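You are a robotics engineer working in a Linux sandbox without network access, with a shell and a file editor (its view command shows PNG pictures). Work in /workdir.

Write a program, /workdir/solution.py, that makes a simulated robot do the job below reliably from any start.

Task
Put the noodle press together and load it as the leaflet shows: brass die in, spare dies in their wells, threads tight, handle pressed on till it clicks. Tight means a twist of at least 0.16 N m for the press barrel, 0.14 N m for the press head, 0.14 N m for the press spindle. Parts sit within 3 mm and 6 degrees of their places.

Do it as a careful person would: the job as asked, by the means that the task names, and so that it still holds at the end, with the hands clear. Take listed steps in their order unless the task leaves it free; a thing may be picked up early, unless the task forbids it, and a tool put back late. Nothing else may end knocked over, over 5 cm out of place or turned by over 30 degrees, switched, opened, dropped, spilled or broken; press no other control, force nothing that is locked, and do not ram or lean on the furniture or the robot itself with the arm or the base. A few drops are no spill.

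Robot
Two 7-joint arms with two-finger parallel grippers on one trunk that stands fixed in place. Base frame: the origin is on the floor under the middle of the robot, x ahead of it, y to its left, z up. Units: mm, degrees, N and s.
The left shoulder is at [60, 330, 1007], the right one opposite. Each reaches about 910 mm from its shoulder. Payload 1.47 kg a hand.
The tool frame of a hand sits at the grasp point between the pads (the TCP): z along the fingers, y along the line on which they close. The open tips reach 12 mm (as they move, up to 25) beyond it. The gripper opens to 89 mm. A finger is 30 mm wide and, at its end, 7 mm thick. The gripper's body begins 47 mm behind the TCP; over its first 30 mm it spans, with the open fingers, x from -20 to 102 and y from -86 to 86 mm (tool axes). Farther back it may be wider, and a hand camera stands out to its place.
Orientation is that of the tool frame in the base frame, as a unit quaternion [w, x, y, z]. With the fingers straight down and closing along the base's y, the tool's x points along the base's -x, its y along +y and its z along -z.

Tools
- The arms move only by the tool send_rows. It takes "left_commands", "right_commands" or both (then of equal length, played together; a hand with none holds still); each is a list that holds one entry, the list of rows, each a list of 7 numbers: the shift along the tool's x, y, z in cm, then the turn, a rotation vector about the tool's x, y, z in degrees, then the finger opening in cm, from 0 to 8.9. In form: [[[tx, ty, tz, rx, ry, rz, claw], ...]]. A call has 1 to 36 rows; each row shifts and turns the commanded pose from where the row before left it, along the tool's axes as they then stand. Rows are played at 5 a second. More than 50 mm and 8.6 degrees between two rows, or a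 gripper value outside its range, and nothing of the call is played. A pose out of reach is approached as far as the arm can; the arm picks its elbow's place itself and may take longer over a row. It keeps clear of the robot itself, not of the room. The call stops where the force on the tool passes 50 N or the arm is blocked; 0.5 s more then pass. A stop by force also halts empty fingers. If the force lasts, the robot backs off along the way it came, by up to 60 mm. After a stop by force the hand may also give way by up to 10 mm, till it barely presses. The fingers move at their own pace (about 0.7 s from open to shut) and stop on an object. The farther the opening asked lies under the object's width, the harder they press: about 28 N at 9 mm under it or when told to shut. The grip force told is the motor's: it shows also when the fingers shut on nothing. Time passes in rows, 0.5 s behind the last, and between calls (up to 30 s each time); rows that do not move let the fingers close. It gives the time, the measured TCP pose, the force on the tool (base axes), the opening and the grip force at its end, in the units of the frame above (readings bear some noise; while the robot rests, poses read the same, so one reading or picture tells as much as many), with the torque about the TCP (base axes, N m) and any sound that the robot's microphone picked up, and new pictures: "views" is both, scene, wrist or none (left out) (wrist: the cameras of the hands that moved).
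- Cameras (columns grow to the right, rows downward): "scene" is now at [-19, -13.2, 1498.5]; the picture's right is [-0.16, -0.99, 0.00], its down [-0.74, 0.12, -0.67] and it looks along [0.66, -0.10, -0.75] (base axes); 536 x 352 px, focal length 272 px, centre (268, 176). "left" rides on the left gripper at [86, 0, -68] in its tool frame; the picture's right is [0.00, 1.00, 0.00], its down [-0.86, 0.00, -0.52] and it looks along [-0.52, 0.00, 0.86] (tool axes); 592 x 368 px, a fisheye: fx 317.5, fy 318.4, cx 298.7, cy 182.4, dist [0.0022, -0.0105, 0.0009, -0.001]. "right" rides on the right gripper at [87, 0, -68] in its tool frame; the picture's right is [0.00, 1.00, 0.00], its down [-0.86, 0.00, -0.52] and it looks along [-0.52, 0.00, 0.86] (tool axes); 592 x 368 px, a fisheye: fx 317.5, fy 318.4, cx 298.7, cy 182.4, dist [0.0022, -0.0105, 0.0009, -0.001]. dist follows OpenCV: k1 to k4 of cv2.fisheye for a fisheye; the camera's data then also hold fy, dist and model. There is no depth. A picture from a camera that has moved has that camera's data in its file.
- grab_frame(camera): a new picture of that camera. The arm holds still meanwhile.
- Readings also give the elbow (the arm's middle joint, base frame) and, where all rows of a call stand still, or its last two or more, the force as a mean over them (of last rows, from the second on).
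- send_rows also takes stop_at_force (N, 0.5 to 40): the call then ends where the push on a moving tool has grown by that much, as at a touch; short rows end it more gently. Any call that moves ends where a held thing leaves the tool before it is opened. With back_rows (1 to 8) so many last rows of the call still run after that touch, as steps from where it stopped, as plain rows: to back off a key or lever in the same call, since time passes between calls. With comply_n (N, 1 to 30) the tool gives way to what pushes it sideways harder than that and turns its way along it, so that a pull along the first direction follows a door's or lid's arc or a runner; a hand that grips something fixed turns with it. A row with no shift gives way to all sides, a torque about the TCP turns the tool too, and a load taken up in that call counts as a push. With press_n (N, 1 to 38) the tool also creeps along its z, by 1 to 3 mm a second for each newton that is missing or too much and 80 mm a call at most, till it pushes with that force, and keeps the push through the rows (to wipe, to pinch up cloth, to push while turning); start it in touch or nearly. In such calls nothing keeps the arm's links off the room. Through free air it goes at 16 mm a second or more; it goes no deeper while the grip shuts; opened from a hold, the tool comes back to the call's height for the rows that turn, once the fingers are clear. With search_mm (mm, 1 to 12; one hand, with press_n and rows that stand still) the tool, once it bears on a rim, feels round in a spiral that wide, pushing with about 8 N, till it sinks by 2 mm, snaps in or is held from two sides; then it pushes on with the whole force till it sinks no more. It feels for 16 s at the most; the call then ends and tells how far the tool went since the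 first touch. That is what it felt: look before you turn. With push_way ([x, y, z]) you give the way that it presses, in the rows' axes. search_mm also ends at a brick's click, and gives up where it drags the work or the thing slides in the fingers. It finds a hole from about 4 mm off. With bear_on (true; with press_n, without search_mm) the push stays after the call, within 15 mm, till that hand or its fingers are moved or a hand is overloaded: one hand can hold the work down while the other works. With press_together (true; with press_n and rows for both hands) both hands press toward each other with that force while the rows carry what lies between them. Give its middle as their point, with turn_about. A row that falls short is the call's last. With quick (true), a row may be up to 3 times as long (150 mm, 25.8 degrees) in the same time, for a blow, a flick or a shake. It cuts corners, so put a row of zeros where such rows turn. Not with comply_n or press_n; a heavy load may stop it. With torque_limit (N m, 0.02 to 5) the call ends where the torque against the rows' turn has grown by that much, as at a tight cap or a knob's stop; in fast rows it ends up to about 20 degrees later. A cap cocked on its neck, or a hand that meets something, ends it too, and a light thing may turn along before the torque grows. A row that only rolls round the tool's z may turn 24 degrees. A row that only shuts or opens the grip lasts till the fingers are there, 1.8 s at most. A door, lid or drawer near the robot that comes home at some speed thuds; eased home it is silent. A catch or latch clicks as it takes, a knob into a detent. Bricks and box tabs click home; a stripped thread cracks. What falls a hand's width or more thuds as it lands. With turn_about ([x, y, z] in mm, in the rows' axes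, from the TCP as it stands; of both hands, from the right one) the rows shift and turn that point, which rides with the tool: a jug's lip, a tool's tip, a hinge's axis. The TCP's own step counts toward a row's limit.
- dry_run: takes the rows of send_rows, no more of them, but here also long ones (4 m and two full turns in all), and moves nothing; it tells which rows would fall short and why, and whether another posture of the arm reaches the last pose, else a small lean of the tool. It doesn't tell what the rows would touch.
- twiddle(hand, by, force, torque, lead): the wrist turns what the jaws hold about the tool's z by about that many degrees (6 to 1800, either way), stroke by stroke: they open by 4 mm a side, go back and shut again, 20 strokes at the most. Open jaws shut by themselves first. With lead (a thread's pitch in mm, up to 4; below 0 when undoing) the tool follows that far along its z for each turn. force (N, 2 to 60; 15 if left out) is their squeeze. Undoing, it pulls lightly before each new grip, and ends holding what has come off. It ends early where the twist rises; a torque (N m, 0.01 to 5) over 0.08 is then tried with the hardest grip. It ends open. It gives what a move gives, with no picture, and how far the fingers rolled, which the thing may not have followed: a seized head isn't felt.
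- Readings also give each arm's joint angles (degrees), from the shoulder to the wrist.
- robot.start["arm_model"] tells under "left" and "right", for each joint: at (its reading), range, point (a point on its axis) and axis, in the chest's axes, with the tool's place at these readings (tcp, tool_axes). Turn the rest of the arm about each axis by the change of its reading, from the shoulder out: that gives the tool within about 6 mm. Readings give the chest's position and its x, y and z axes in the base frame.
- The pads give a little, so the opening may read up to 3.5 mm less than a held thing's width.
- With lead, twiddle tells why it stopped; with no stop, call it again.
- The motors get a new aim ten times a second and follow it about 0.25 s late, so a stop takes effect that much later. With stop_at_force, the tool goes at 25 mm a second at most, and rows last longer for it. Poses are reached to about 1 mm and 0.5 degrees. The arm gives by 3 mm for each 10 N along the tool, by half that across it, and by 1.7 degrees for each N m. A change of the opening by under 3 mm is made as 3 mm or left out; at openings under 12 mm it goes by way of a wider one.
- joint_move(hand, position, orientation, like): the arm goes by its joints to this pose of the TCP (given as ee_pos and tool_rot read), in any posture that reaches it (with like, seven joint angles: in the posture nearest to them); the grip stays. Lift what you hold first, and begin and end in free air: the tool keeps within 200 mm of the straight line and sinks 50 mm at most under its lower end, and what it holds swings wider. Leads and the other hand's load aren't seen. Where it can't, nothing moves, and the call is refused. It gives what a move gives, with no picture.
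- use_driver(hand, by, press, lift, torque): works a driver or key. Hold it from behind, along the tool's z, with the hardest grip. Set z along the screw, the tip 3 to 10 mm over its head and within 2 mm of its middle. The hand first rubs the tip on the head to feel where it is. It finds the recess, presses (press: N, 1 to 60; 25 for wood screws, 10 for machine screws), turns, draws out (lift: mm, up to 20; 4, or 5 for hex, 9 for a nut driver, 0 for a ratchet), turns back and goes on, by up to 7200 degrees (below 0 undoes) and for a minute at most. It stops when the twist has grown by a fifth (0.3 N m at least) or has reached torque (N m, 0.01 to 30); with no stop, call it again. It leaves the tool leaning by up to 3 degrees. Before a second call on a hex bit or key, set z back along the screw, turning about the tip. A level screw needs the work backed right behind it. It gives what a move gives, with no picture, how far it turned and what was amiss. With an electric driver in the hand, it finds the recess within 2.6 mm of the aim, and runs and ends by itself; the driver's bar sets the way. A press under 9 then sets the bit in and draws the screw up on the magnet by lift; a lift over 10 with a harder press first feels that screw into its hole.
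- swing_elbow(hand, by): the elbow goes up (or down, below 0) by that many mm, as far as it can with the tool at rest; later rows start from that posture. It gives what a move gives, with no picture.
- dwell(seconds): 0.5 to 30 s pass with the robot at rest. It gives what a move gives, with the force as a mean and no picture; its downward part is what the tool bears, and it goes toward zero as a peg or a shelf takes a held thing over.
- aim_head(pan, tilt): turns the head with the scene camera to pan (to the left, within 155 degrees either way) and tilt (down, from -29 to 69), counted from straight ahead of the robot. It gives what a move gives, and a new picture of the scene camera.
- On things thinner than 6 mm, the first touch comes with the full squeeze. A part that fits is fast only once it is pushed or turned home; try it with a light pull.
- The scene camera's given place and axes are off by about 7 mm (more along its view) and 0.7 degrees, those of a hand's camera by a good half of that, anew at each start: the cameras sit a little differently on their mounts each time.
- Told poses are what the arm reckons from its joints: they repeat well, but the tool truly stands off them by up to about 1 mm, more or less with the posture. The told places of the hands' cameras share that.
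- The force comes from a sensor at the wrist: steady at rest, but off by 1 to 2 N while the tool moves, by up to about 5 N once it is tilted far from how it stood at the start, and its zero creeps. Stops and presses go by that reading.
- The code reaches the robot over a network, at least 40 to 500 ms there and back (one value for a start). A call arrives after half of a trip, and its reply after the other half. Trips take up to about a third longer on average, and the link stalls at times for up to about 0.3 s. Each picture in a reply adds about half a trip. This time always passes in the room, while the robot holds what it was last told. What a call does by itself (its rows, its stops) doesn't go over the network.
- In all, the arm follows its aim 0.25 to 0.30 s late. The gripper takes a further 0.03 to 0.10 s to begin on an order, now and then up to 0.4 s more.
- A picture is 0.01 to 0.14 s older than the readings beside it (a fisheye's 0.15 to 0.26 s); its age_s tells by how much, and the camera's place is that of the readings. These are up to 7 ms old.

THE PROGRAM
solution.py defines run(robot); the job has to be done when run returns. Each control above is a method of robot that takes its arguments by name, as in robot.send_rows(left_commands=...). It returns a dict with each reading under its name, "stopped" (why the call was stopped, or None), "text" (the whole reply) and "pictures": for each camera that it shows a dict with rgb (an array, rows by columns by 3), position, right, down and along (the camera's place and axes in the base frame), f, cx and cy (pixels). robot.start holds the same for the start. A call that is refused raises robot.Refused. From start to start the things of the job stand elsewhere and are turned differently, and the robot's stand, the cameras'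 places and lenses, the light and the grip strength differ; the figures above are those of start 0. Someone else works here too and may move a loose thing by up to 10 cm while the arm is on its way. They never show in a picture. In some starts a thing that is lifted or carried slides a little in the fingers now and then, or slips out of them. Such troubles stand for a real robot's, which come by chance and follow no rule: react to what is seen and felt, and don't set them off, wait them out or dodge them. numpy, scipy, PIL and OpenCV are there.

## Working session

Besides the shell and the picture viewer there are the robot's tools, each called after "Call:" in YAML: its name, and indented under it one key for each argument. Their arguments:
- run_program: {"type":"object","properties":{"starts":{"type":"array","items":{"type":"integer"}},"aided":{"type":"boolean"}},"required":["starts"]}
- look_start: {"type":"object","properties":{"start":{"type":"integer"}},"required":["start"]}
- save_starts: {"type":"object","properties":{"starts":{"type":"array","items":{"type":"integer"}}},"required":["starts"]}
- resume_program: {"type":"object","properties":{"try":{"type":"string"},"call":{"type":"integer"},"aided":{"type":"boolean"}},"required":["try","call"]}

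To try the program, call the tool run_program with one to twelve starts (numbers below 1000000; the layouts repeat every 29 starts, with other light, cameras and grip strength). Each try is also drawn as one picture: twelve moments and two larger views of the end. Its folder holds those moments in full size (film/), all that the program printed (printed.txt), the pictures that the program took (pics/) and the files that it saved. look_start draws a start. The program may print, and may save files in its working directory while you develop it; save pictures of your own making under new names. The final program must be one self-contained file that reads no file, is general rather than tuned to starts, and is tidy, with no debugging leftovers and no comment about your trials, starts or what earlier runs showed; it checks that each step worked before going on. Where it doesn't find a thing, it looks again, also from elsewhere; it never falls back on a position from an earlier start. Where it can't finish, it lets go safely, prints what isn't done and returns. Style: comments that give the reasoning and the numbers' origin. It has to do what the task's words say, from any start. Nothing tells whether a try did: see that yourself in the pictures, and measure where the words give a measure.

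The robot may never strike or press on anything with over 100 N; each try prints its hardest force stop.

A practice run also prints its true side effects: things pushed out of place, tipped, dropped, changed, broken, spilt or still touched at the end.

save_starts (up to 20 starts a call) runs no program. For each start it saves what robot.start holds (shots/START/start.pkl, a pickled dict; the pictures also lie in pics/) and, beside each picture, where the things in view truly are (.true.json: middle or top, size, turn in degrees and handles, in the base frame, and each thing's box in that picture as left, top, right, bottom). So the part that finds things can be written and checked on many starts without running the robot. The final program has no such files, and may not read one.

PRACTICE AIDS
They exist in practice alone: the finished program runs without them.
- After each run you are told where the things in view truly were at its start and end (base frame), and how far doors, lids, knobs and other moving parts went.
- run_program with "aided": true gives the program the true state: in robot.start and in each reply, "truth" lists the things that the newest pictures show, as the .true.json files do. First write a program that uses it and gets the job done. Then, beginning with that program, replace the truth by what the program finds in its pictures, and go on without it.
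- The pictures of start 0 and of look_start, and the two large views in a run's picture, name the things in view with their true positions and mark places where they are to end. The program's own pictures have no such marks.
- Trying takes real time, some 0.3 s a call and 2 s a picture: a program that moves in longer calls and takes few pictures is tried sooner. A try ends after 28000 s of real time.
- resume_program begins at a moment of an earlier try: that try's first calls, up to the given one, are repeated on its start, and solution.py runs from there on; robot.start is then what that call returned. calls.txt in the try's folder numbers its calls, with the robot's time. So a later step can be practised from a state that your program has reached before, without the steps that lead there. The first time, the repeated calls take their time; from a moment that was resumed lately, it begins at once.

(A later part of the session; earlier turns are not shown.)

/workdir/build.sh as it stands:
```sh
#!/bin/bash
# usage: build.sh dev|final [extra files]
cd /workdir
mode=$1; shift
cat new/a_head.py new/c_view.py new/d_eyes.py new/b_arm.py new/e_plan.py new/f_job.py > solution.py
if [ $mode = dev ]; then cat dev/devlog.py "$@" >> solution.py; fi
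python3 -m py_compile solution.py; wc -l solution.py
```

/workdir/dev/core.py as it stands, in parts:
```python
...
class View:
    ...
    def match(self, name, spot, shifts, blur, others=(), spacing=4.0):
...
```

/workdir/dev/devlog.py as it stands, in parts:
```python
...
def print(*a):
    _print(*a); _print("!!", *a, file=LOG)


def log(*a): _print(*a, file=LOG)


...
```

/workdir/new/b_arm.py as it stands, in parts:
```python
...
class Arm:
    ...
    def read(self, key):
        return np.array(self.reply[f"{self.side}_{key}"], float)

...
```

Call:
resume_program:
  try: "073_start55"
  call: 476

```text
start 55: the program ran to its end; ended at 939 s after 28 calls; force stops 0; side effects: none; picture: runs/076_start55/film.png
truly, at the start (base frame, mm): noodle press stand middle [745.0, -44.0, 765.0], turned -84.0 degrees; brass die middle [541.0, 38.0, 744.0], turned -126.0 degrees; dough roll middle [625.0, -112.0, 757.0], turned -101.0 degrees; press piston middle [592.0, -412.0, 747.0], turned -97.0 degrees; silver die middle [550.0, -249.0, 744.0], turned -52.0 degrees; black die middle [543.0, 125.0, 744.0], turned -106.0 degrees; press barrel middle [702.0, 243.0, 780.0], turned -98.0 degrees; press head middle [679.0, 119.0, 751.0], turned -79.0 degrees; press spindle middle [765.0, -365.0, 773.0], turned -90.0 degrees; press handle middle [767.0, -253.0, 745.0], turned -69.0 degrees
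truly, at the end (base frame, mm): noodle press stand middle [745.0, -44.0, 765.0], turned -84.0 degrees; silver die middle [550.0, -249.0, 744.0], turned -52.0 degrees; black die middle [543.0, 125.0, 744.0], turned -106.0 degrees; press barrel middle [745.0, -44.0, 833.0], turned -71.0 degrees; press head middle [745.0, -44.0, 885.0], turned -42.0 degrees; press spindle middle [745.0, -44.0, 911.0], turned -95.0 degrees; press handle middle [745.0, -44.0, 947.0], turned -11.0 degrees; leaflet middle [985.0, 29.0, 868.0], turned -103.0 degrees
clicked
the handle has not clicked
```

```bash
cd /workdir; cut -c1-170 runs/076_start55/log.txt
```

```text
 click t896 r n0 h22 l18 d[ 0.0 -0.1  0.1] F[-0.1  0.0  0.5] Tz-0.02 g0.0/23  
 click t899 r n14 h23 l18 d[0.0 0.0 0.0] F[-0.1  0.0  1.9] Tz-0.02 g0.0/22  the force on the tool changed by as much as was a 
 click t900 r n1 h23 l18 d[-0.1 -0.0  2.5] F[-0.3 -0.1  3.7] Tz-0.01 g0.0/22  
 click t902 r n1 h23 l18 d[-0.1  0.0  5.5] F[-0.8 -0.2  6.2] Tz-0.01 g0.0/22  
 click t904 r n1 h23 l18 d[0.1 0.1 8.4] F[-1.5 -0.5  9.1] Tz0.00 g0.0/22  
 click t905 r n1 h23 l18 d[ 0.5  0.2 11.4] F[-1.9  0.2 11.8] Tz-0.02 g0.0/22  
 click t906 r n1 h23 l19 d[ 0.9  0.1 14.4] F[-1.4 -0.7 14.7] Tz-0.01 g0.0/22  
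 click t908 r n1 h23 l19 d[ 1.2  0.2 17.4] F[-1.2  0.0 17.1] Tz-0.02 g0.0/22  
 click t910 r n1 h23 l19 d[ 1.2  0.1 20.4] F[ 0.0  0.3 19.4] Tz-0.02 g0.0/22  
 click t911 r n1 h23 l19 d[ 1.5  0.2 23.5] F[-3.3 -1.5 22.6] Tz-0.01 g0.0/22  
 click t913 r n1 h23 l20 d[ 2.2  0.6 26.4] F[-2.1 -1.0 24.8] Tz0.00 g0.0/22  
 click t915 r n1 h23 l21 d[0.0 0.0 0.0] F[-4.8 -3.4 43.0] Tz-0.02 g0.0/21  the arm was blocked; the commanded pose is now th snap
 click t916 r n2 h23 l18 d[ 0.7  0.3 -1.2] F[-0.3  0.1  0.4] Tz-0.03 g0.0/23  
!! clicked
 click t919 r n0 h23 l18 d[0.0 0.0 0.0] F[-0.1  0.1  0.3] Tz-0.02 g0.0/23  
 click t922 r n14 h22 l18 d[0.0 0.0 0.0] F[-0.3  0.0  1.1] Tz-0.01 g0.0/22  the force on the tool changed by as much as was a 
 click t924 r n1 h22 l18 d[-0.0  0.0  3.0] F[-0.8 -0.3  3.9] Tz0.00 g0.0/22  
 click t926 r n1 h22 l18 d[0.2 0.1 6.0] F[-1.8 -0.7  6.8] Tz-0.01 g0.0/22  
 click t927 r n1 h22 l19 d[0.8 0.3 9.0] F[-0.2 -0.2  9.0] Tz-0.02 g0.0/22  
 click t928 r n1 h22 l19 d[ 0.8  0.4 12.0] F[-1.1 -0.6 12.0] Tz-0.01 g0.0/22  
 click t930 r n1 h22 l19 d[ 0.9  0.4 14.3] F[-1.7 -0.7 13.7] Tz-0.02 g0.0/23  
 click t932 r n1 h22 l19 d[ 1.2  0.3 17.6] F[-2.2 -0.3 17.0] Tz0.00 g0.0/22  
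 click t933 r n1 h22 l20 d[ 2.0  0.2 20.9] F[-1.1 -0.1 19.7] Tz0.00 g0.0/22  
 click t935 r n1 h22 l20 d[ 2.2  0.2 23.9] F[-1.6 -0.4 22.8] Tz-0.01 g0.0/22  
 click t936 r n1 h22 l20 d[ 2.4  0.2 26.9] F[-0.5 -0.3 25.1] Tz0.00 g0.0/23  
 click t938 r n1 h22 l21 d[0.0 0.0 0.0] F[-6.3 -3.8 43.1] Tz-0.03 g0.0/22  the arm was blocked; the commanded pose is now th 
 click t939 r n2 h23 l18 d[ 0.5  0.4 -1.5] F[-0.5 -0.4  0.7] Tz0.00 g0.0/23  
!! the handle has not clicked
```

```bash
cd /workdir; cp -r new new_v7; ./build.sh dev
```

```text
1962 solution.py
```

Call:
run_program:
  starts: [58,59,60,61,62,63,64,65,66,67,68,69]
  aided: true

```text
start 58: the program ran to its end; ended at 880 s after 449 calls; force stops 0; side effects: none; picture: runs/077_start58/film.png
truly, at the start (base frame, mm): noodle press stand middle [725.0, -60.0, 765.0], turned -88.0 degrees; brass die middle [622.0, 111.0, 744.0], turned -110.0 degrees; dough roll middle [583.0, -119.0, 757.0], turned -107.0 degrees; press piston middle [604.0, -409.0, 747.0], turned -78.0 degrees; silver die middle [548.0, -282.0, 744.0], turned -118.0 degrees; black die middle [706.0, 161.0, 744.0], turned -52.0 degrees; press barrel middle [748.0, 262.0, 780.0], turned -84.0 degrees; press head middle [834.0, 158.0, 751.0], turned -66.0 degrees; press spindle middle [765.0, -365.0, 773.0], turned -90.0 degrees; press handle middle [696.0, -242.0, 745.0], turned -103.0 degrees
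truly, at the end (base frame, mm): noodle press stand middle [725.0, -60.0, 765.0], turned -88.0 degrees; silver die middle [715.0, -130.0, 757.0], turned -107.0 degrees; black die middle [711.0, 10.0, 757.0], turned -61.0 degrees; press barrel middle [725.0, -60.0, 833.0], turned -59.0 degrees; press head middle [725.0, -60.0, 885.0], turned -38.0 degrees; press spindle middle [725.0, -60.0, 911.0], turned -107.0 degrees; press handle middle [725.0, -60.0, 947.0], turned -113.0 degrees
The press is assembled and loaded.

start 59: the program ran to its end; ended at 959 s after 496 calls; force stops 0; side effects: none; picture: runs/077_start59/film.png
truly, at the start (base frame, mm): noodle press stand middle [688.0, -41.0, 765.0], turned -82.0 degrees; brass die middle [604.0, 120.0, 744.0], turned -111.0 degrees; dough roll middle [525.0, -131.0, 757.0], turned -84.0 degrees; press piston middle [562.0, -334.0, 747.0], turned -106.0 degrees; silver die middle [661.0, -283.0, 744.0], turned -95.0 degrees; black die middle [602.0, 209.0, 744.0], turned -116.0 degrees; press barrel middle [885.0, 219.0, 780.0], turned -95.0 degrees; press head middle [723.0, 154.0, 751.0], turned -121.0 degrees; press spindle middle [765.0, -365.0, 773.0], turned -90.0 degrees; press handle middle [737.0, -276.0, 745.0], turned -105.0 degrees
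truly, at the end (base frame, mm): noodle press stand middle [688.0, -41.0, 765.0], turned -82.0 degrees; silver die middle [687.0, -113.0, 757.0], turned -78.0 degrees; black die middle [667.0, 26.0, 757.0], turned -128.0 degrees; press barrel middle [688.0, -41.0, 833.0], turned -47.0 degrees; press head middle [688.0, -41.0, 885.0], turned -88.0 degrees; press spindle middle [688.0, -41.0, 911.0], turned -68.0 degrees; press handle middle [688.0, -41.0, 947.0], turned -164.0 degrees
The press is assembled and loaded.

start 60: the program ran to its end; ended at 975 s after 505 calls; force stops 0; side effects: none; picture: runs/077_start60/film.png
truly, at the start (base frame, mm): noodle press stand middle [692.0, -53.0, 765.0], turned -83.0 degrees; brass die middle [666.0, 118.0, 744.0], turned -74.0 degrees; dough roll middle [527.0, -101.0, 757.0], turned -109.0 degrees; press piston middle [670.0, -399.0, 747.0], turned -117.0 degrees; silver die middle [603.0, -268.0, 744.0], turned -91.0 degrees; black die middle [650.0, 194.0, 744.0], turned -103.0 degrees; press barrel middle [781.0, 245.0, 780.0], turned -114.0 degrees; press head middle [761.0, 123.0, 751.0], turned -94.0 degrees; press spindle middle [765.0, -365.0, 773.0], turned -90.0 degrees; press handle middle [690.0, -250.0, 745.0], turned -95.0 degrees
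truly, at the end (base frame, mm): noodle press stand middle [691.0, -54.0, 765.0], turned -85.0 degrees; silver die middle [686.0, -125.0, 757.0], turned -75.0 degrees; black die middle [673.0, 15.0, 757.0], turned -117.0 degrees; press barrel middle [691.0, -54.0, 833.0], turned -80.0 degrees; press head middle [691.0, -54.0, 885.0], turned -64.0 degrees; press spindle middle [691.0, -54.0, 911.0], turned -74.0 degrees; press handle middle [691.0, -54.0, 947.0], turned -170.0 degrees
The press is assembled and loaded.

start 61: the program ran to its end; ended at 999 s after 483 calls; force stops 0; side effects: none; picture: runs/077_start61/film.png
truly, at the start (base frame, mm): noodle press stand middle [692.0, -50.0, 765.0], turned -95.0 degrees; brass die middle [558.0, -23.0, 744.0], turned -116.0 degrees; dough roll middle [618.0, -224.0, 757.0], turned -86.0 degrees; press piston middle [565.0, -372.0, 747.0], turned -110.0 degrees; silver die middle [617.0, -293.0, 744.0], turned -93.0 degrees; black die middle [593.0, 134.0, 744.0], turned -66.0 degrees; press barrel middle [709.0, 244.0, 780.0], turned -62.0 degrees; press head middle [827.0, 137.0, 751.0], turned -78.0 degrees; press spindle middle [765.0, -365.0, 773.0], turned -90.0 degrees; press handle middle [700.0, -264.0, 745.0], turned -86.0 degrees
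truly, at the end (base frame, mm): noodle press stand middle [693.0, -50.0, 765.0], turned -95.0 degrees; silver die middle [674.0, -118.0, 757.0], turned -78.0 degrees; black die middle [687.0, 21.0, 757.0], turned -71.0 degrees; press barrel middle [693.0, -50.0, 833.0], turned -28.0 degrees; press head middle [693.0, -50.0, 885.0], turned -51.0 degrees; press handle middle [693.0, -50.0, 947.0], turned -159.0 degrees
Trouble: the barrel is not in the left hand.
The press is assembled and loaded.

start 62: the program ran to its end; ended at 957 s after 526 calls; force stops 0; side effects: none; picture: runs/077_start62/film.png
truly, at the start (base frame, mm): noodle press stand middle [691.0, -54.0, 765.0], turned -85.0 degrees; brass die middle [562.0, 94.0, 744.0], turned -124.0 degrees; dough roll middle [574.0, -161.0, 757.0], turned -119.0 degrees; press piston middle [541.0, -337.0, 747.0], turned -80.0 degrees; silver die middle [610.0, -237.0, 744.0], turned -74.0 degrees; black die middle [661.0, 233.0, 744.0], turned -72.0 degrees; press barrel middle [765.0, 239.0, 780.0], turned -97.0 degrees; press head middle [727.0, 151.0, 751.0], turned -83.0 degrees; press spindle middle [765.0, -365.0, 773.0], turned -90.0 degrees; press handle middle [745.0, -278.0, 745.0], turned -74.0 degrees
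truly, at the end (base frame, mm): noodle press stand middle [691.0, -54.0, 765.0], turned -85.0 degrees; silver die middle [686.0, -125.0, 757.0], turned -68.0 degrees; black die middle [673.0, 16.0, 757.0], turned -87.0 degrees; press barrel middle [691.0, -54.0, 833.0], turned -63.0 degrees; press head middle [691.0, -54.0, 885.0], turned -51.0 degrees; press spindle middle [691.0, -54.0, 911.0], turned -73.0 degrees; press handle middle [691.0, -54.0, 947.0], turned 11.0 degrees
The press is assembled and loaded.

start 63: the program ran to its end; ended at 892 s after 478 calls; force stops 0; side effects: none; picture: runs/077_start63/film.png
truly, at the start (base frame, mm): noodle press stand middle [722.0, -51.0, 765.0], turned -81.0 degrees; brass die middle [535.0, 28.0, 744.0], turned -96.0 degrees; dough roll middle [585.0, -188.0, 757.0], turned -99.0 degrees; press piston middle [664.0, -419.0, 747.0], turned -87.0 degrees; silver die middle [555.0, -259.0, 744.0], turned -65.0 degrees; black die middle [547.0, 170.0, 744.0], turned -90.0 degrees; press barrel middle [831.0, 278.0, 780.0], turned -65.0 degrees; press head middle [751.0, 161.0, 751.0], turned -74.0 degrees; press spindle middle [765.0, -365.0, 773.0], turned -90.0 degrees; press handle middle [697.0, -266.0, 745.0], turned -96.0 degrees
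truly, at the end (base frame, mm): noodle press stand middle [722.0, -51.0, 765.0], turned -81.0 degrees; silver die middle [721.0, -122.0, 757.0], turned -56.0 degrees; black die middle [699.0, 15.0, 757.0], turned -101.0 degrees; press barrel middle [722.0, -51.0, 833.0], turned -48.0 degrees; press head middle [722.0, -51.0, 885.0], turned -54.0 degrees; press spindle middle [722.0, -51.0, 911.0], turned -87.0 degrees; press handle middle [722.0, -51.0, 947.0], turned 178.0 degrees
The press is assembled and loaded.

start 64: the program ran to its end; ended at 956 s after 524 calls; force stops 0; side effects: none; picture: runs/077_start64/film.png
truly, at the start (base frame, mm): noodle press stand middle [742.0, -47.0, 765.0], turned -90.0 degrees; brass die middle [614.0, -14.0, 744.0], turned -107.0 degrees; dough roll middle [633.0, -160.0, 757.0], turned -97.0 degrees; press piston middle [546.0, -247.0, 747.0], turned -91.0 degrees; silver die middle [696.0, -338.0, 744.0], turned -86.0 degrees; black die middle [613.0, 127.0, 744.0], turned -85.0 degrees; press barrel middle [660.0, 287.0, 780.0], turned -81.0 degrees; press head middle [758.0, 161.0, 751.0], turned -74.0 degrees; press spindle middle [765.0, -365.0, 773.0], turned -90.0 degrees; press handle middle [705.0, -238.0, 745.0], turned -83.0 degrees
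truly, at the end (base frame, mm): noodle press stand middle [742.0, -47.0, 765.0], turned -90.0 degrees; silver die middle [729.0, -117.0, 757.0], turned -66.0 degrees; black die middle [731.0, 24.0, 757.0], turned -85.0 degrees; press barrel middle [742.0, -47.0, 833.0], turned -63.0 degrees; press head middle [742.0, -47.0, 885.0], turned -48.0 degrees; press spindle middle [742.0, -47.0, 911.0], turned -89.0 degrees; press handle middle [742.0, -47.0, 947.0], turned 176.0 degrees
The press is assembled and loaded.

start 65: the program ran to its end; ended at 952 s after 485 calls; force stops 0; side effects: none; picture: runs/077_start65/film.png
truly, at the start (base frame, mm): noodle press stand middle [732.0, -53.0, 765.0], turned -77.0 degrees; brass die middle [549.0, 37.0, 744.0], turned -76.0 degrees; dough roll middle [574.0, -150.0, 757.0], turned -114.0 degrees; press piston middle [661.0, -423.0, 747.0], turned -100.0 degrees; silver die middle [601.0, -256.0, 744.0], turned -69.0 degrees; black die middle [594.0, 162.0, 744.0], turned -104.0 degrees; press barrel middle [687.0, 292.0, 780.0], turned -62.0 degrees; press head middle [715.0, 180.0, 751.0], turned -71.0 degrees; press spindle middle [765.0, -365.0, 773.0], turned -90.0 degrees; press handle middle [750.0, -275.0, 745.0], turned -62.0 degrees
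truly, at the end (base frame, mm): noodle press stand middle [732.0, -53.0, 765.0], turned -77.0 degrees; silver die middle [736.0, -123.0, 757.0], turned -55.0 degrees; black die middle [705.0, 12.0, 757.0], turned -110.0 degrees; press barrel middle [732.0, -53.0, 833.0], turned -46.0 degrees; press head middle [732.0, -53.0, 885.0], turned -44.0 degrees; press spindle middle [732.0, -53.0, 911.0], turned -84.0 degrees; press handle middle [732.0, -53.0, 947.0], turned 1.0 degrees
The press is assembled and loaded.

start 66: the program ran to its end; ended at 1119 s after 532 calls; force stops 0; side effects: none; picture: runs/077_start66/film.png
truly, at the start (base frame, mm): noodle press stand middle [724.0, -65.0, 765.0], turned -93.0 degrees; brass die middle [560.0, 32.0, 744.0], turned -109.0 degrees; dough roll middle [553.0, -118.0, 757.0], turned -96.0 degrees; press piston middle [619.0, -399.0, 747.0], turned -95.0 degrees; silver die middle [590.0, -217.0, 744.0], turned -124.0 degrees; black die middle [561.0, 146.0, 744.0], turned -126.0 degrees; press barrel middle [783.0, 230.0, 780.0], turned -110.0 degrees; press head middle [721.0, 135.0, 751.0], turned -81.0 degrees; press spindle middle [765.0, -365.0, 773.0], turned -90.0 degrees; press handle middle [719.0, -284.0, 745.0], turned -93.0 degrees
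truly, at the end (base frame, mm): noodle press stand middle [724.0, -66.0, 765.0], turned -93.0 degrees; silver die middle [708.0, -134.0, 757.0], turned -115.0 degrees; black die middle [716.0, 6.0, 757.0], turned -129.0 degrees; press barrel middle [724.0, -66.0, 833.0], turned -85.0 degrees; press head middle [724.0, -66.0, 885.0], turned -34.0 degrees; press spindle middle [724.0, -66.0, 911.0], turned -107.0 degrees; press handle middle [724.0, -66.0, 947.0], turned 157.0 degrees
Trouble: the left hand did not arrive (11 mm off).
The press is assembled and loaded.

start 67: the program ran to its end; ended at 890 s after 482 calls; force stops 0; side effects: none; picture: runs/077_start67/film.png
truly, at the start (base frame, mm): noodle press stand middle [726.0, -50.0, 765.0], turned -81.0 degrees; brass die middle [564.0, 46.0, 744.0], turned -73.0 degrees; dough roll middle [534.0, -157.0, 757.0], turned -85.0 degrees; press piston middle [656.0, -429.0, 747.0], turned -75.0 degrees; silver die middle [630.0, -265.0, 744.0], turned -125.0 degrees; black die middle [623.0, 239.0, 744.0], turned -105.0 degrees; press barrel middle [733.0, 232.0, 780.0], turned -63.0 degrees; press head middle [758.0, 126.0, 751.0], turned -78.0 degrees; press spindle middle [765.0, -365.0, 773.0], turned -90.0 degrees; press handle middle [754.0, -271.0, 745.0], turned -69.0 degrees
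truly, at the end (base frame, mm): noodle press stand middle [726.0, -50.0, 765.0], turned -81.0 degrees; silver die middle [725.0, -121.0, 757.0], turned -117.0 degrees; black die middle [704.0, 18.0, 757.0], turned -127.0 degrees; press barrel middle [726.0, -50.0, 833.0], turned -37.0 degrees; press head middle [726.0, -50.0, 885.0], turned -42.0 degrees; press spindle middle [726.0, -50.0, 911.0], turned -92.0 degrees; press handle middle [726.0, -50.0, 947.0], turned -8.0 degrees
The press is assembled and loaded.

start 68: the program ran to its end; ended at 1197 s after 530 calls; force stops 0; side effects: none; picture: runs/077_start68/film.png
truly, at the start (base frame, mm): noodle press stand middle [705.0, -50.0, 765.0], turned -70.0 degrees; brass die middle [569.0, -14.0, 744.0], turned -93.0 degrees; dough roll middle [575.0, -225.0, 757.0], turned -93.0 degrees; press piston middle [593.0, -381.0, 747.0], turned -121.0 degrees; silver die middle [654.0, -299.0, 744.0], turned -77.0 degrees; black die middle [542.0, 106.0, 744.0], turned -98.0 degrees; press barrel middle [715.0, 245.0, 780.0], turned -123.0 degrees; press head middle [745.0, 146.0, 751.0], turned -77.0 degrees; press spindle middle [765.0, -365.0, 773.0], turned -90.0 degrees; press handle middle [754.0, -265.0, 745.0], turned -116.0 degrees
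truly, at the end (base frame, mm): noodle press stand middle [705.0, -50.0, 765.0], turned -70.0 degrees; silver die middle [719.0, -119.0, 757.0], turned -68.0 degrees; black die middle [670.0, 12.0, 757.0], turned -96.0 degrees; press barrel middle [705.0, -50.0, 833.0], turned -96.0 degrees; press head middle [705.0, -50.0, 885.0], turned -58.0 degrees; press spindle middle [705.0, -50.0, 911.0], turned -95.0 degrees; press handle middle [705.0, -50.0, 947.0], turned 170.0 degrees
Trouble: the head is no longer where it was.
The press is assembled and loaded.

start 69: the program ran to its end; ended at 1672 s after 1059 calls; force stops 0; side effects: none; picture: runs/077_start69/film.png
truly, at the start (base frame, mm): noodle press stand middle [684.0, -53.0, 765.0], turned -80.0 degrees; brass die middle [625.0, 107.0, 744.0], turned -113.0 degrees; dough roll middle [616.0, -209.0, 757.0], turned -100.0 degrees; press piston middle [727.0, -251.0, 747.0], turned -83.0 degrees; silver die middle [590.0, -305.0, 744.0], turned -110.0 degrees; black die middle [588.0, 227.0, 744.0], turned -113.0 degrees; press barrel middle [756.0, 294.0, 780.0], turned -119.0 degrees; press head middle [758.0, 171.0, 751.0], turned -75.0 degrees; press spindle middle [765.0, -365.0, 773.0], turned -90.0 degrees; press handle middle [817.0, -248.0, 745.0], turned -62.0 degrees
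truly, at the end (base frame, mm): noodle press stand middle [765.0, -43.0, 765.0], turned -81.0 degrees; silver die middle [765.0, -114.0, 757.0], turned -90.0 degrees; black die middle [743.0, 24.0, 757.0], turned -125.0 degrees; press barrel middle [765.0, -43.0, 833.0], turned -108.0 degrees; press head middle [765.0, -43.0, 885.0], turned -57.0 degrees; press spindle middle [765.0, -43.0, 911.0], turned -87.0 degrees; press handle middle [765.0, -43.0, 947.0], turned -3.0 degrees
Trouble: the stand is no longer where it was.
Trouble: the handle does not find the spindle's square.
The press is assembled and loaded.
```

```bash
cd /workdir; grep -B9 -A14 '^!! Trouble' runs/077_start66/log.txt | cut -c1-170; echo; echo =====; grep -A75 '^\* plan handle' runs/077_start69/log.txt | head -80 | cut -c1-150
```

```text
* v025_l_regard_brass_die seated True lk0.71 true [724.0, -66.0, 796.0] 0 stand [724.0, -65.0, 765.0]
* plan barrel left lean25 tilt0 take350 foot[-31.3   0.0  72.1] put[722.6 -65.2 871.7] h9 l25 sw80 real195
* v026_l_pick_barrel locate lk0.76 err[0.8 0.3 0.1]
* v027_l_pick_barrel locate lk0.68 err[1.0 0.1 0.1]
 pick<fetch t138 l n1 h-10 l25 d[-0.3  0.2  0.4] F[ 0.2 -0.2  0.1] Tz0.01 g69.6/0  
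 pick<fetch t140 l n9 h-10 l25 d[ 0.2 -0.0 -0.3] F[-0.4  0.2  0.2] Tz0.00 g69.6/0  
 pick<fetch t142 l n0 h-10 l25 d[0.2 0.0 0.4] F[0.3 0.1 0.3] Tz0.01 g53.1/28  
* v028_l_pick_barrel locate lk0.63 err[1.2 1.2 0.1]
 pick<fetch t144 l n2 h-10 l25 d[-0.2 -0.4 -0.8] F[ 0.3 -0.2 -1.6] Tz0.01 g53.1/28 foot10.2  
!! Trouble: the left hand did not arrive (11 mm off).
 free_hand t152 l n7 h10 l25 d[ -1.0   0.9 -10.7] F[ 0.5 -0.1 -1.5] Tz0.02 g54.5/28 foot111.4  
 set_down<free_hand t158 l n17 h-6 l24 d[0.0 0.0 0.0] F[ 0.8 -0.3 -0.4] Tz0.01 g53.5/28 foot25.4  the force on the tool changed by as much as was a 
 let_go<set_down t159 l n0 h-7 l24 d[-0.9  0.0 -0.2] F[0.3 0.1 0.0] Tz0.00 g66.0/0 foot25.2  
 let_go<set_down t162 l n5 h-7 l24 d[ 0.1  0.2 -0.3] F[ 0.3 -0.1  0.2] Tz0.02 g66.0/0  
   TRUTH MOVED barrel [783.0, 229.0, 780.0] [631.0, 261.0, 780.0] 0
   TRUTH MOVED head [721.0, 135.0, 751.0] [726.0, 128.0, 751.0] 0
 park<travel t174 l n3 h0 l20 d[ 0.0  0.1 -0.1] F[ 0.3 -0.1 -0.2] Tz0.01 g60.1/0  
* v036_r_survey_ survey stand [725.1 -65.6 735.1] err[ 1.1 -0.6  0.1] leaflet [868.0  42.0 735.1]
     silver die [ 590.9 -217.2  735.1] t0 err[ 0.9 -0.2  0.1]
     piston [ 619.3 -398.9  735.1] t0 err[0.3 0.1 0.1]
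     handle [ 718.8 -284.1  735.1] t0 err[-0.2 -0.1  0.1] tilt 0/0 way 87/-93.0
     dough [ 553.2 -118.7  735.1] t0 err[ 0.2 -0.7  0.1]
     head [727.0 128.3 735.1] t0 err[1.0 0.3 0.1]
     holder [ 764.8 -364.8  735.1] t0 

=====
* plan handle right lean40 tilt0 take190 foot[-16.9   0.0  27.5] put[764.3 -47.5 969.9] h77 l40 sw110 real1384
   TRUTH MOVED spindle [765.0, -43.0, 930.0] [765.0, -43.0, 911.0] 0
* v064_r_pick_handle locate lk0.58 err[ 0.1 -0.5 -0.0] tilt 0/0 way -242/-62.0
* v065_r_pick_handle locate lk0.61 err[ 0.3 -0.5 -0.0] tilt 0/0 way -242/-62.0
 pick<fetch t834 r n1 h-52 l40 d[ 0.0 -0.6  0.3] F[-0.5 -0.1  0.1] Tz0.05 g54.3/0  
 pick<fetch t836 r n5 h-52 l40 d[-0.2  0.4 -0.3] F[-0.6 -0.1  0.3] Tz0.05 g54.3/0  
 pick<fetch t837 r n0 h-52 l40 d[0.0 0.0 0.0] F[-0.5 -0.3  0.3] Tz0.04 g25.5/28  
 pick<fetch t839 r n0 h-52 l40 d[0.0 0.0 0.0] F[-0.4 -0.2  0.2] Tz0.02 g33.9/0  
 pick<fetch t840 r n0 h-52 l40 d[0.0 0.0 0.0] F[-0.4 -0.1  0.2] Tz0.03 g25.5/27  
* v066_r_pick_handle locate lk0.57 err[ 0.4 -1.7 -0.0] tilt 0/0 way -242/-62.0
 pick<fetch t842 r n2 h-52 l40 d[ 0.1  0.0 -0.2] F[-0.3 -0.3 -0.6] Tz0.03 g25.5/28 foot10.8  
* v067_r_fetch_handle slide lk0.59 by[0.0 0.0 0.0] err[-0.1 -1.2 -0.0] tilt 0/0 way 68/68.0
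* v067_r_fetch_handle refit lk0.36 err[ 0.8  2.4 -0.0]
 lower<key t849 r n2 h77 l40 d[ 0.3  0.2 -0.0] F[-0.3 -0.1 -0.5] Tz-0.04 g25.5/27 foot219.0  
 lower<key t851 r n14 h77 l40 d[0.0 0.0 0.0] F[-0.8  0.1  1.0] Tz-0.07 g25.5/28 foot213.8  the force on the tool changed by as much as was a 
 key<fit_handle t852 r n1 h78 l40 d[-0.3 -0.0  3.0] F[-1.0 -0.3  4.4] Tz-0.08 g25.5/28 foot213.8  
 turn<key t854 r n1 h74 l40 d[-0.1 -0.2  3.0] F[-0.2 -0.1  4.5] Tz-0.07 g25.5/28 foot213.8  
 turn<key t855 r n1 h70 l40 d[ 0.1 -0.4  2.9] F[-0.0  0.0  4.2] Tz-0.06 g25.5/28 foot213.7  
 turn<key t856 r n1 h66 l40 d[ 0.0 -0.7  2.7] F[ 1.0 -0.5  3.9] Tz-0.04 g25.5/28 foot213.5  
 turn<key t857 r n1 h62 l40 d[ 0.4 -0.7  2.7] F[ 0.1 -0.4  4.0] Tz-0.05 g25.5/28 foot213.5  
 turn<key t858 r n1 h58 l40 d[ 0.3 -0.5  2.7] F[ 0.0 -1.0  4.1] Tz-0.04 g25.5/28 foot213.5  
 turn<key t860 r n1 h54 l40 d[ 0.1 -0.7  2.8] F[0.9 0.0 3.6] Tz-0.02 g25.5/28 foot213.6  
 turn<key t861 r n1 h50 l40 d[ 0.5 -0.8  2.8] F[ 0.1 -0.9  3.8] Tz-0.03 g25.5/28 foot213.6  
 turn<key t862 r n1 h46 l40 d[ 0.7 -0.9  2.8] F[ 0.8 -1.0  3.8] Tz-0.03 g25.5/28 foot213.6  
 turn<key t863 r n1 h42 l40 d[ 0.4 -1.0  2.0] F[-1.1 -1.8  3.6] Tz-0.02 g25.5/28 foot212.8  
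 turn<key t864 r n1 h38 l40 d[ 0.6 -1.0  1.9] F[-0.2 -1.7  3.3] Tz-0.03 g25.5/28 foot212.7  
 turn<key t866 r n1 h34 l40 d[ 0.0 -1.5  1.3] F[ 0.2 -1.8  2.8] Tz-0.04 g25.5/28 foot212.1  
 turn<key t867 r n1 h30 l40 d[ 0.1 -1.5  1.2] F[ 0.5 -2.7  2.9] Tz-0.05 g25.5/28 foot212.0  
 turn<key t868 r n1 h27 l40 d[ 0.0 -1.5  1.1] F[ 1.4 -1.7  2.7] Tz-0.03 g25.5/28 foot211.9  
 turn<key t869 r n1 h23 l40 d[ 0.0 -1.9  1.1] F[ 1.7 -1.7  3.1] Tz-0.03 g25.5/28 foot211.9  
 turn<key t870 r n1 h19 l40 d[ 0.3 -2.0  1.1] F[ 0.7 -2.5  3.0] Tz-0.03 g25.5/28 foot211.9  
 turn<key t872 r n1 h14 l40 d[ 0.4 -2.1  1.2] F[ 0.7 -3.1  3.2] Tz0.00 g25.5/28 foot212.0  
 turn<key t873 r n1 h11 l40 d[ 0.4 -2.5  1.5] F[ 0.5 -3.5  4.3] Tz-0.01 g25.5/28 foot212.4  
 turn<key t874 r n1 h7 l40 d[ 0.6 -2.8  1.6] F[-0.0 -2.8  3.8] Tz-0.02 g25.5/28 foot212.4  
 turn<key t875 r n1 h3 l40 d[ 0.5 -2.8  1.7] F[ 0.6 -2.9  3.7] Tz0.00 g25.5/28 foot212.5  
 turn<key t876 r n1 h-1 l40 d[ 0.4 -2.6  1.7] F[ 0.1 -3.0  4.0] Tz0.00 g25.5/28 foot212.5  
 turn<key t878 r n1 h-5 l41 d[ 0.5 -2.5  1.8] F[-0.2 -3.8  4.2] Tz0.02 g25.5/28 foot212.7  
 turn<key t879 r n1 h2 l40 d[ 0.2 -2.2  1.8] F[-0.9 -3.3  3.1] Tz-0.02 g25.5/28 foot212.6  
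 key<fit_handle t880 r n10 h2 l40 d[0.0 0.0 0.0] F[-0.8 -2.1  1.6] Tz-0.03 g25.5/28 foot212.7  the force on the tool changed by as much as was a 
 lower<key t882 r n2 h2 l40 d[ 0.2  2.4 -0.6] F[-0.4  0.1 -0.7] Tz-0.02 g25.5/28 foot218.3  
 lower<key t885 r n10 h77 l40 d[-0.7 -0.1  0.2] F[-0.8  0.2 -0.6] Tz-0.08 g25.5/28 foot219.2  
 lower<key t886 r n1 h77 l40 d[ 0.3 -0.4  0.2] F[-0.5  0.3 -0.5] Tz-0.07 g25.5/28 foot219.2  
 lower<key t887 r n1 h78 l40 d[ 0.8  0.8 -0.1] F[-0.4  0.1 -0.7] Tz-0.05 g25.5/28 foot218.9  
 lower<key t888 r n14 h78 l40 d[0.0 0.0 0.0] F[-0.5  0.3 -0.3] Tz-0.06 g25.5/28 foot217.0  the force on the tool changed by as much as was a 
 key<fit_handle t889 r n1 h78 l40 d[ 0.0 -0.1  2.6] F[-0.9  0.0  2.7] Tz-0.07 g25.5/28 foot216.6  
 turn<key t891 r n2 h73 l40 d[ 0.1 -0.6  2.6] F[-0.1  0.1  3.5] Tz-0.06 g25.5/28 foot216.6  
 turn<key t892 r n1 h69 l40 d[ 0.4 -1.2  2.5] F[-0.1 -0.1  3.6] Tz-0.06 g25.5/28 foot216.5  
 turn<key t893 r n1 h65 l40 d[-0.0 -1.0  2.6] F[0.8 0.2 3.1] Tz-0.07 g25.5/28 foot216.6  
 turn<key t894 r n1 h61 l40 d[ 0.2 -1.2  2.6] F[-0.1 -0.1  3.6] Tz-0.06 g25.5/28 foot216.6  
 turn<key t896 r n1 h57 l40 d[ 0.1 -1.1  2.6] F[ 0.7 -0.6  3.3] Tz-0.08 g25.5/28 foot216.6  
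 turn<key t897 r n1 h53 l40 d[-0.4 -1.2  2.3] F[ 0.4 -0.0  3.0] Tz-0.07 g25.5/28 foot216.3  
 turn<key t898 r n1 h49 l40 d[ 0.1 -0.7  2.6] F[-0.7 -0.8  3.6] Tz-0.05 g25.5/28 foot216.6  
 turn<key t899 r n1 h46 l40 d[ 0.3 -1.1  2.6] F[-0.2 -0.0  3.7] Tz-0.05 g25.5/28 foot216.6  
 turn<key t900 r n1 h41 l40 d[ 0.3 -1.2  2.6] F[-0.3 -1.2  3.4] Tz-0.05 g25.5/28 foot216.6  
 turn<key t902 r n1 h38 l40 d[ 0.5 -1.4  2.6] F[ 0.4 -0.9  3.1] Tz-0.05 g25.5/28 foot216.6  
 turn<key t903 r n1 h34 l40 d[ 0.0 -1.6  2.6] F[ 0.5 -0.7  3.3] Tz-0.04 g25.5/28 foot216.6  
 turn<key t904 r n1 h30 l40 d[ 0.4 -1.9  2.6] F[ 0.8 -0.7  2.8] Tz-0.05 g25.5/28 foot216.6  
 turn<key t905 r n1 h26 l40 d[ 0.2 -1.8  2.6] F[ 0.5 -0.7  2.8] Tz-0.03 g25.5/28 foot216.6  
 turn<key t906 r n1 h22 l40 d[-0.4 -1.0  1.9] F[-2.1 -1.2  3.2] Tz-0.02 g25.5/28 foot215.9  
 turn<key t908 r n1 h18 l40 d[-0.4 -1.2  1.9] F[-1.5 -1.7  3.0] Tz-0.02 g25.5/28 foot215.9  
 turn<key t909 r n1 h14 l40 d[-0.4 -1.4  1.8] F[-1.0 -1.4  3.0] Tz-0.02 g25.5/28 foot215.8  
 turn<key t910 r n1 h10 l40 d[-0.4 -1.8  1.8] F[-1.4 -1.5  3.2] Tz-0.03 g25.5/28 foot215.8  
 turn<key t911 r n1 h6 l40 d[-0.5 -1.9  1.8] F[-1.2 -1.4  3.2] Tz-0.02 g25.5/28 foot215.8  
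 turn<key t912 r n1 h2 l40 d[-0.5 -2.0  1.7] F[-1.3 -1.6  3.0] Tz-0.02 g25.5/28 foot215.7  
 turn<key t914 r n1 h-2 l40 d[-0.3 -2.0  1.6] F[-1.8 -2.6  3.1] Tz-0.02 g25.5/28 foot215.6  
 turn<key t915 r n1 h-6 l40 d[-0.2 -2.1  1.7] F[-1.7 -2.4  2.7] Tz-0.01 g25.5/28 foot215.7  
 turn<key t916 r n1 h-10 l40 d[-0.1 -2.3  1.8] F[-2.1 -2.6  3.6] Tz0.00 g25.5/28 foot215.8  
 turn<key t917 r n1 h-14 l40 d[-0.0 -2.2  2.1] F[-2.5 -2.6  3.6] Tz0.00 g25.5/28 foot216.1  
 turn<key t919 r n1 h-18 l40 d[ 0.0 -2.3  2.1] F[-2.3 -2.8  4.1] Tz0.01 g25.5/28 foot216.1  
 turn<key t920 r n1 h-21 l40 d[-0.1 -2.3  2.2] F[-0.6 -2.5  3.8] Tz0.01 g25.5/28 foot216.2  
 turn<key t921 r n1 h-26 l40 d[ 0.1 -2.5  2.3] F[-2.1 -2.9  4.0] Tz0.01 g25.5/28 foot216.3  
 turn<key t922 r n1 h-29 l40 d[-0.1 -2.4  2.2] F[-1.8 -2.6  3.4] Tz0.00 g25.5/28 foot216.2  
 turn<key t923 r n1 h-33 l40 d[ 0.2 -2.7  2.2] F[-2.1 -2.4  3.9] Tz0.00 g25.5/28 foot216.2  
 key<fit_handle t925 r n12 h-34 l40 d[0.0 0.0 0.0] F[-2.0 -1.9  1.4] Tz0.01 g25.5/28 foot216.1  the force on the tool changed by as much as was a 
 lower<key t926 r n1 h-33 l40 d[-0.0  2.2 -0.1] F[-0.4  0.2 -0.7] Tz0.01 g25.5/28 foot218.9  
 lower<key t930 r n14 h77 l40 d[-0.0  0.4 -0.0] F[-0.7  0.1 -0.6] Tz-0.08 g25.5/28 foot219.0  
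--
* plan handle right lean40 tilt0 take180 foot[-16.9   0.0  27.5] put[765.2 -48.1 969.9] h77 l40 sw110 real3186
 park<travel t1432 l n16 h-0 l20 d[2.4 1.0 0.8] F[-0.5  0.2 -0.2] Tz0.02 g60.0/0  
* v079_r_pick_handle locate lk0.58 err[ 0.1 -1.1 -0.0] tilt 0/0 way -204/-24.0
```

```bash
cd /workdir; cat > dev/t33.py <<'E'
import glob,re,collections,numpy as np,sys
np.set_printoptions(suppress=True,precision=1)
S=collections.defaultdict(list)
for f in sorted(glob.glob('/workdir/runs/0[5-9]*/log.txt')):
    prev=None
    for l in open(f):
        m=re.match(r'\* v\d+_[lr]_(\S+) refit lk(\S+) err\[(.*?)\]',l)
        if m:
            e=np.array(m[3].split(),float)[:2]
            S[m[1]].append((np.linalg.norm(e),float(m[2]),np.nan if prev is None else np.linalg.norm(prev),np.nan if prev is None else np.linalg.norm((prev+e)/2))); prev=e
for k,v in S.items():
    v=np.array(v); print(f'{k:22s} n{len(v):3d} err',np.percentile(v[:,0],[50,90,100]),'lk',np.percentile(v[:,1],[0,10,50])*100,'prev',np.nanpercentile(v[:,2],[50,90,100]),'mean',np.nanpercentile(v[:,3],[50,90,100]))
print([ (round(a,1),b) for a,b,*_ in sorted(S['fetch_handle'])[-10:]])
# probes used
for f in sorted(glob.glob('/workdir/runs/07[37]*/log.txt')):
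    T=open(f).read()
    print(f.split('/')[3], {k:len(re.findall(r'lower<%s.* n(?:[6-9]|\d\d) .*force'%k,T)) for k in ('key','engage','set_in')}, re.findall(r'tighten zero \S+ (\w+ \S+)',T))
E
python3 dev/t33.py
```

```text
fetch_brass_die        n 38 err [0.5 0.9 2. ] lk [62. 64. 66.] prev [nan nan nan] mean [nan nan nan]
regard_brass_die       n 39 err [0.6 1.1 1.4] lk [61. 64. 67.] prev [0.5 0.9 2. ] mean [0.5 0.9 1.5]
fetch_barrel           n 39 err [0.6 1.4 2. ] lk [44. 51. 54.] prev [0.6 1.1 1.4] mean [0.6 1.1 1.5]
screw_on_barrel        n 33 err [0.6 1.1 1.8] lk [53. 57. 59.] prev [0.7 1.5 2. ] mean [0.6 1.3 1.9]
fetch_dough            n 32 err [0.8 1.4 1.8] lk [52.  56.  59.5] prev [0.6 1.1 1.8] mean [0.6 1.  1.4]
regard_dough           n 33 err [0.7 1.5 2.1] lk [57. 59. 62.] prev [0.7 1.4 1.8] mean [0.7 1.5 1.8]
fetch_piston           n 31 err [0.8 1.5 2. ] lk [54. 56. 60.] prev [0.7 1.5 2.1] mean [0.8 1.5 2. ]
regard_piston          n 32 err [0.8 1.5 2. ] lk [58.  59.1 63. ] prev [0.8 1.5 2. ] mean [0.7 1.5 1.9]
fetch_head             n 30 err [0.7 1.5 2.6] lk [49.  50.8 54.5] prev [0.8 1.5 2. ] mean [0.7 1.2 1.8]
screw_on_head          n 30 err [0.6 1.1 2.3] lk [55.  57.  59.5] prev [0.7 1.5 2.6] mean [0.6 1.2 2.2]
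fetch_spindle          n 29 err [0.8 1.7 2.3] lk [47.  49.6 57. ] prev [0.6 1.1 2.3] mean [0.7 1.3 1.6]
screw_on_spindle       n 27 err [0.9 1.2 1.6] lk [52. 54. 56.] prev [0.7 1.8 2.3] mean [0.8 1.6 1.7]
fetch_handle           n 28 err [1.1 2.  2.5] lk [34.  38.1 48.5] prev [0.8 1.4 2.5] mean [0.8 1.5 1.7]
regard_black_die       n 95 err [0.6 1.3 1.8] lk [53.  58.4 62. ] prev [0.8 1.8 6.8] mean [0.6 1.2 3.4]
fetch_black_die        n 38 err [1.  1.8 6.8] lk [43.  47.  50.5] prev [0.7 1.1 1.4] mean [0.7 1.2 3.9]
regard_silver_die      n 90 err [0.7 1.4 1.7] lk [55. 57. 61.] prev [0.8 1.6 3.5] mean [0.6 1.3 2. ]
fetch_silver_die       n 39 err [1.1 1.8 3.5] lk [46.  47.8 50. ] prev [0.6 1.4 1.7] mean [0.8 1.3 2. ]
[(np.float64(1.3), 0.47), (np.float64(1.3), 0.54), (np.float64(1.4), 0.53), (np.float64(1.5), 0.56), (np.float64(1.7), 0.44), (np.float64(1.8), 0.42), (np.float64(1.9), 0.53), (np.float64(2.1), 0.34), (np.float64(2.4), 0.35), (np.float64(2.5), 0.36)]
073_start55 {'key': 1, 'engage': 3, 'set_in': 4} ['barrel 0.282', 'head 0.224', 'spindle 0.252', 'spindle 0.252']
073_start56 {'key': 1, 'engage': 6, 'set_in': 2} ['barrel 0.151', 'barrel 0.291', 'head 0.228', 'spindle 0.230', 'spindle 0.231']
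073_start57 {'key': 1, 'engage': 16, 'set_in': 2} ['barrel 0.260', 'head 0.230', 'spindle 0.251', 'spindle 0.286']
077_start58 {'key': 1, 'engage': 3, 'set_in': 2} ['barrel 0.262', 'head 0.233', 'spindle 0.238', 'spindle 0.271']
077_start59 {'key': 1, 'engage': 3, 'set_in': 2} ['barrel 0.312', 'head 0.240', 'spindle 0.223', 'spindle 0.250', 'spindle 0.250']
077_start60 {'key': 1, 'engage': 4, 'set_in': 4} ['barrel 0.271', 'head 0.250', 'spindle 0.091', 'spindle 0.253', 'spindle 0.330']
077_start61 {'key': 1, 'engage': 3, 'set_in': 2} ['barrel 0.000', 'barrel 0.290', 'head 0.279', 'spindle 0.230', 'spindle 0.240']
077_start62 {'key': 3, 'engage': 3, 'set_in': 2} ['barrel 0.121', 'barrel 0.261', 'head 0.231', 'spindle 0.260', 'spindle 0.260']
077_start63 {'key': 1, 'engage': 3, 'set_in': 2} ['barrel 0.272', 'head 0.231', 'spindle 0.232', 'spindle 0.270']
077_start64 {'key': 2, 'engage': 3, 'set_in': 2} ['barrel 0.275', 'head 0.231', 'spindle 0.242', 'spindle 0.260']
077_start65 {'key': 1, 'engage': 3, 'set_in': 2} ['barrel 0.311', 'head 0.251', 'spindle 0.231', 'spindle 0.270']
077_start66 {'key': 1, 'engage': 3, 'set_in': 1} ['barrel 0.262', 'head 0.243', 'spindle 0.241', 'spindle 0.241']
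077_start67 {'key': 1, 'engage': 3, 'set_in': 2} ['barrel 0.282', 'head 0.242', 'spindle 0.233', 'spindle 0.233']
077_start68 {'key': 2, 'engage': 3, 'set_in': 2} ['barrel 0.260', 'head 0.247', 'spindle 0.238', 'spindle 0.249']
077_start69 {'key': 16, 'engage': 5, 'set_in': 3} ['barrel 0.265', 'head 0.224', 'spindle 0.223', 'spindle 0.244', 'spindle 0.244']
numpy/lib/_nanfunctions_impl.py:1406: RuntimeWarning: All-NaN slice encountered
  return _nanquantile_unchecked(
```

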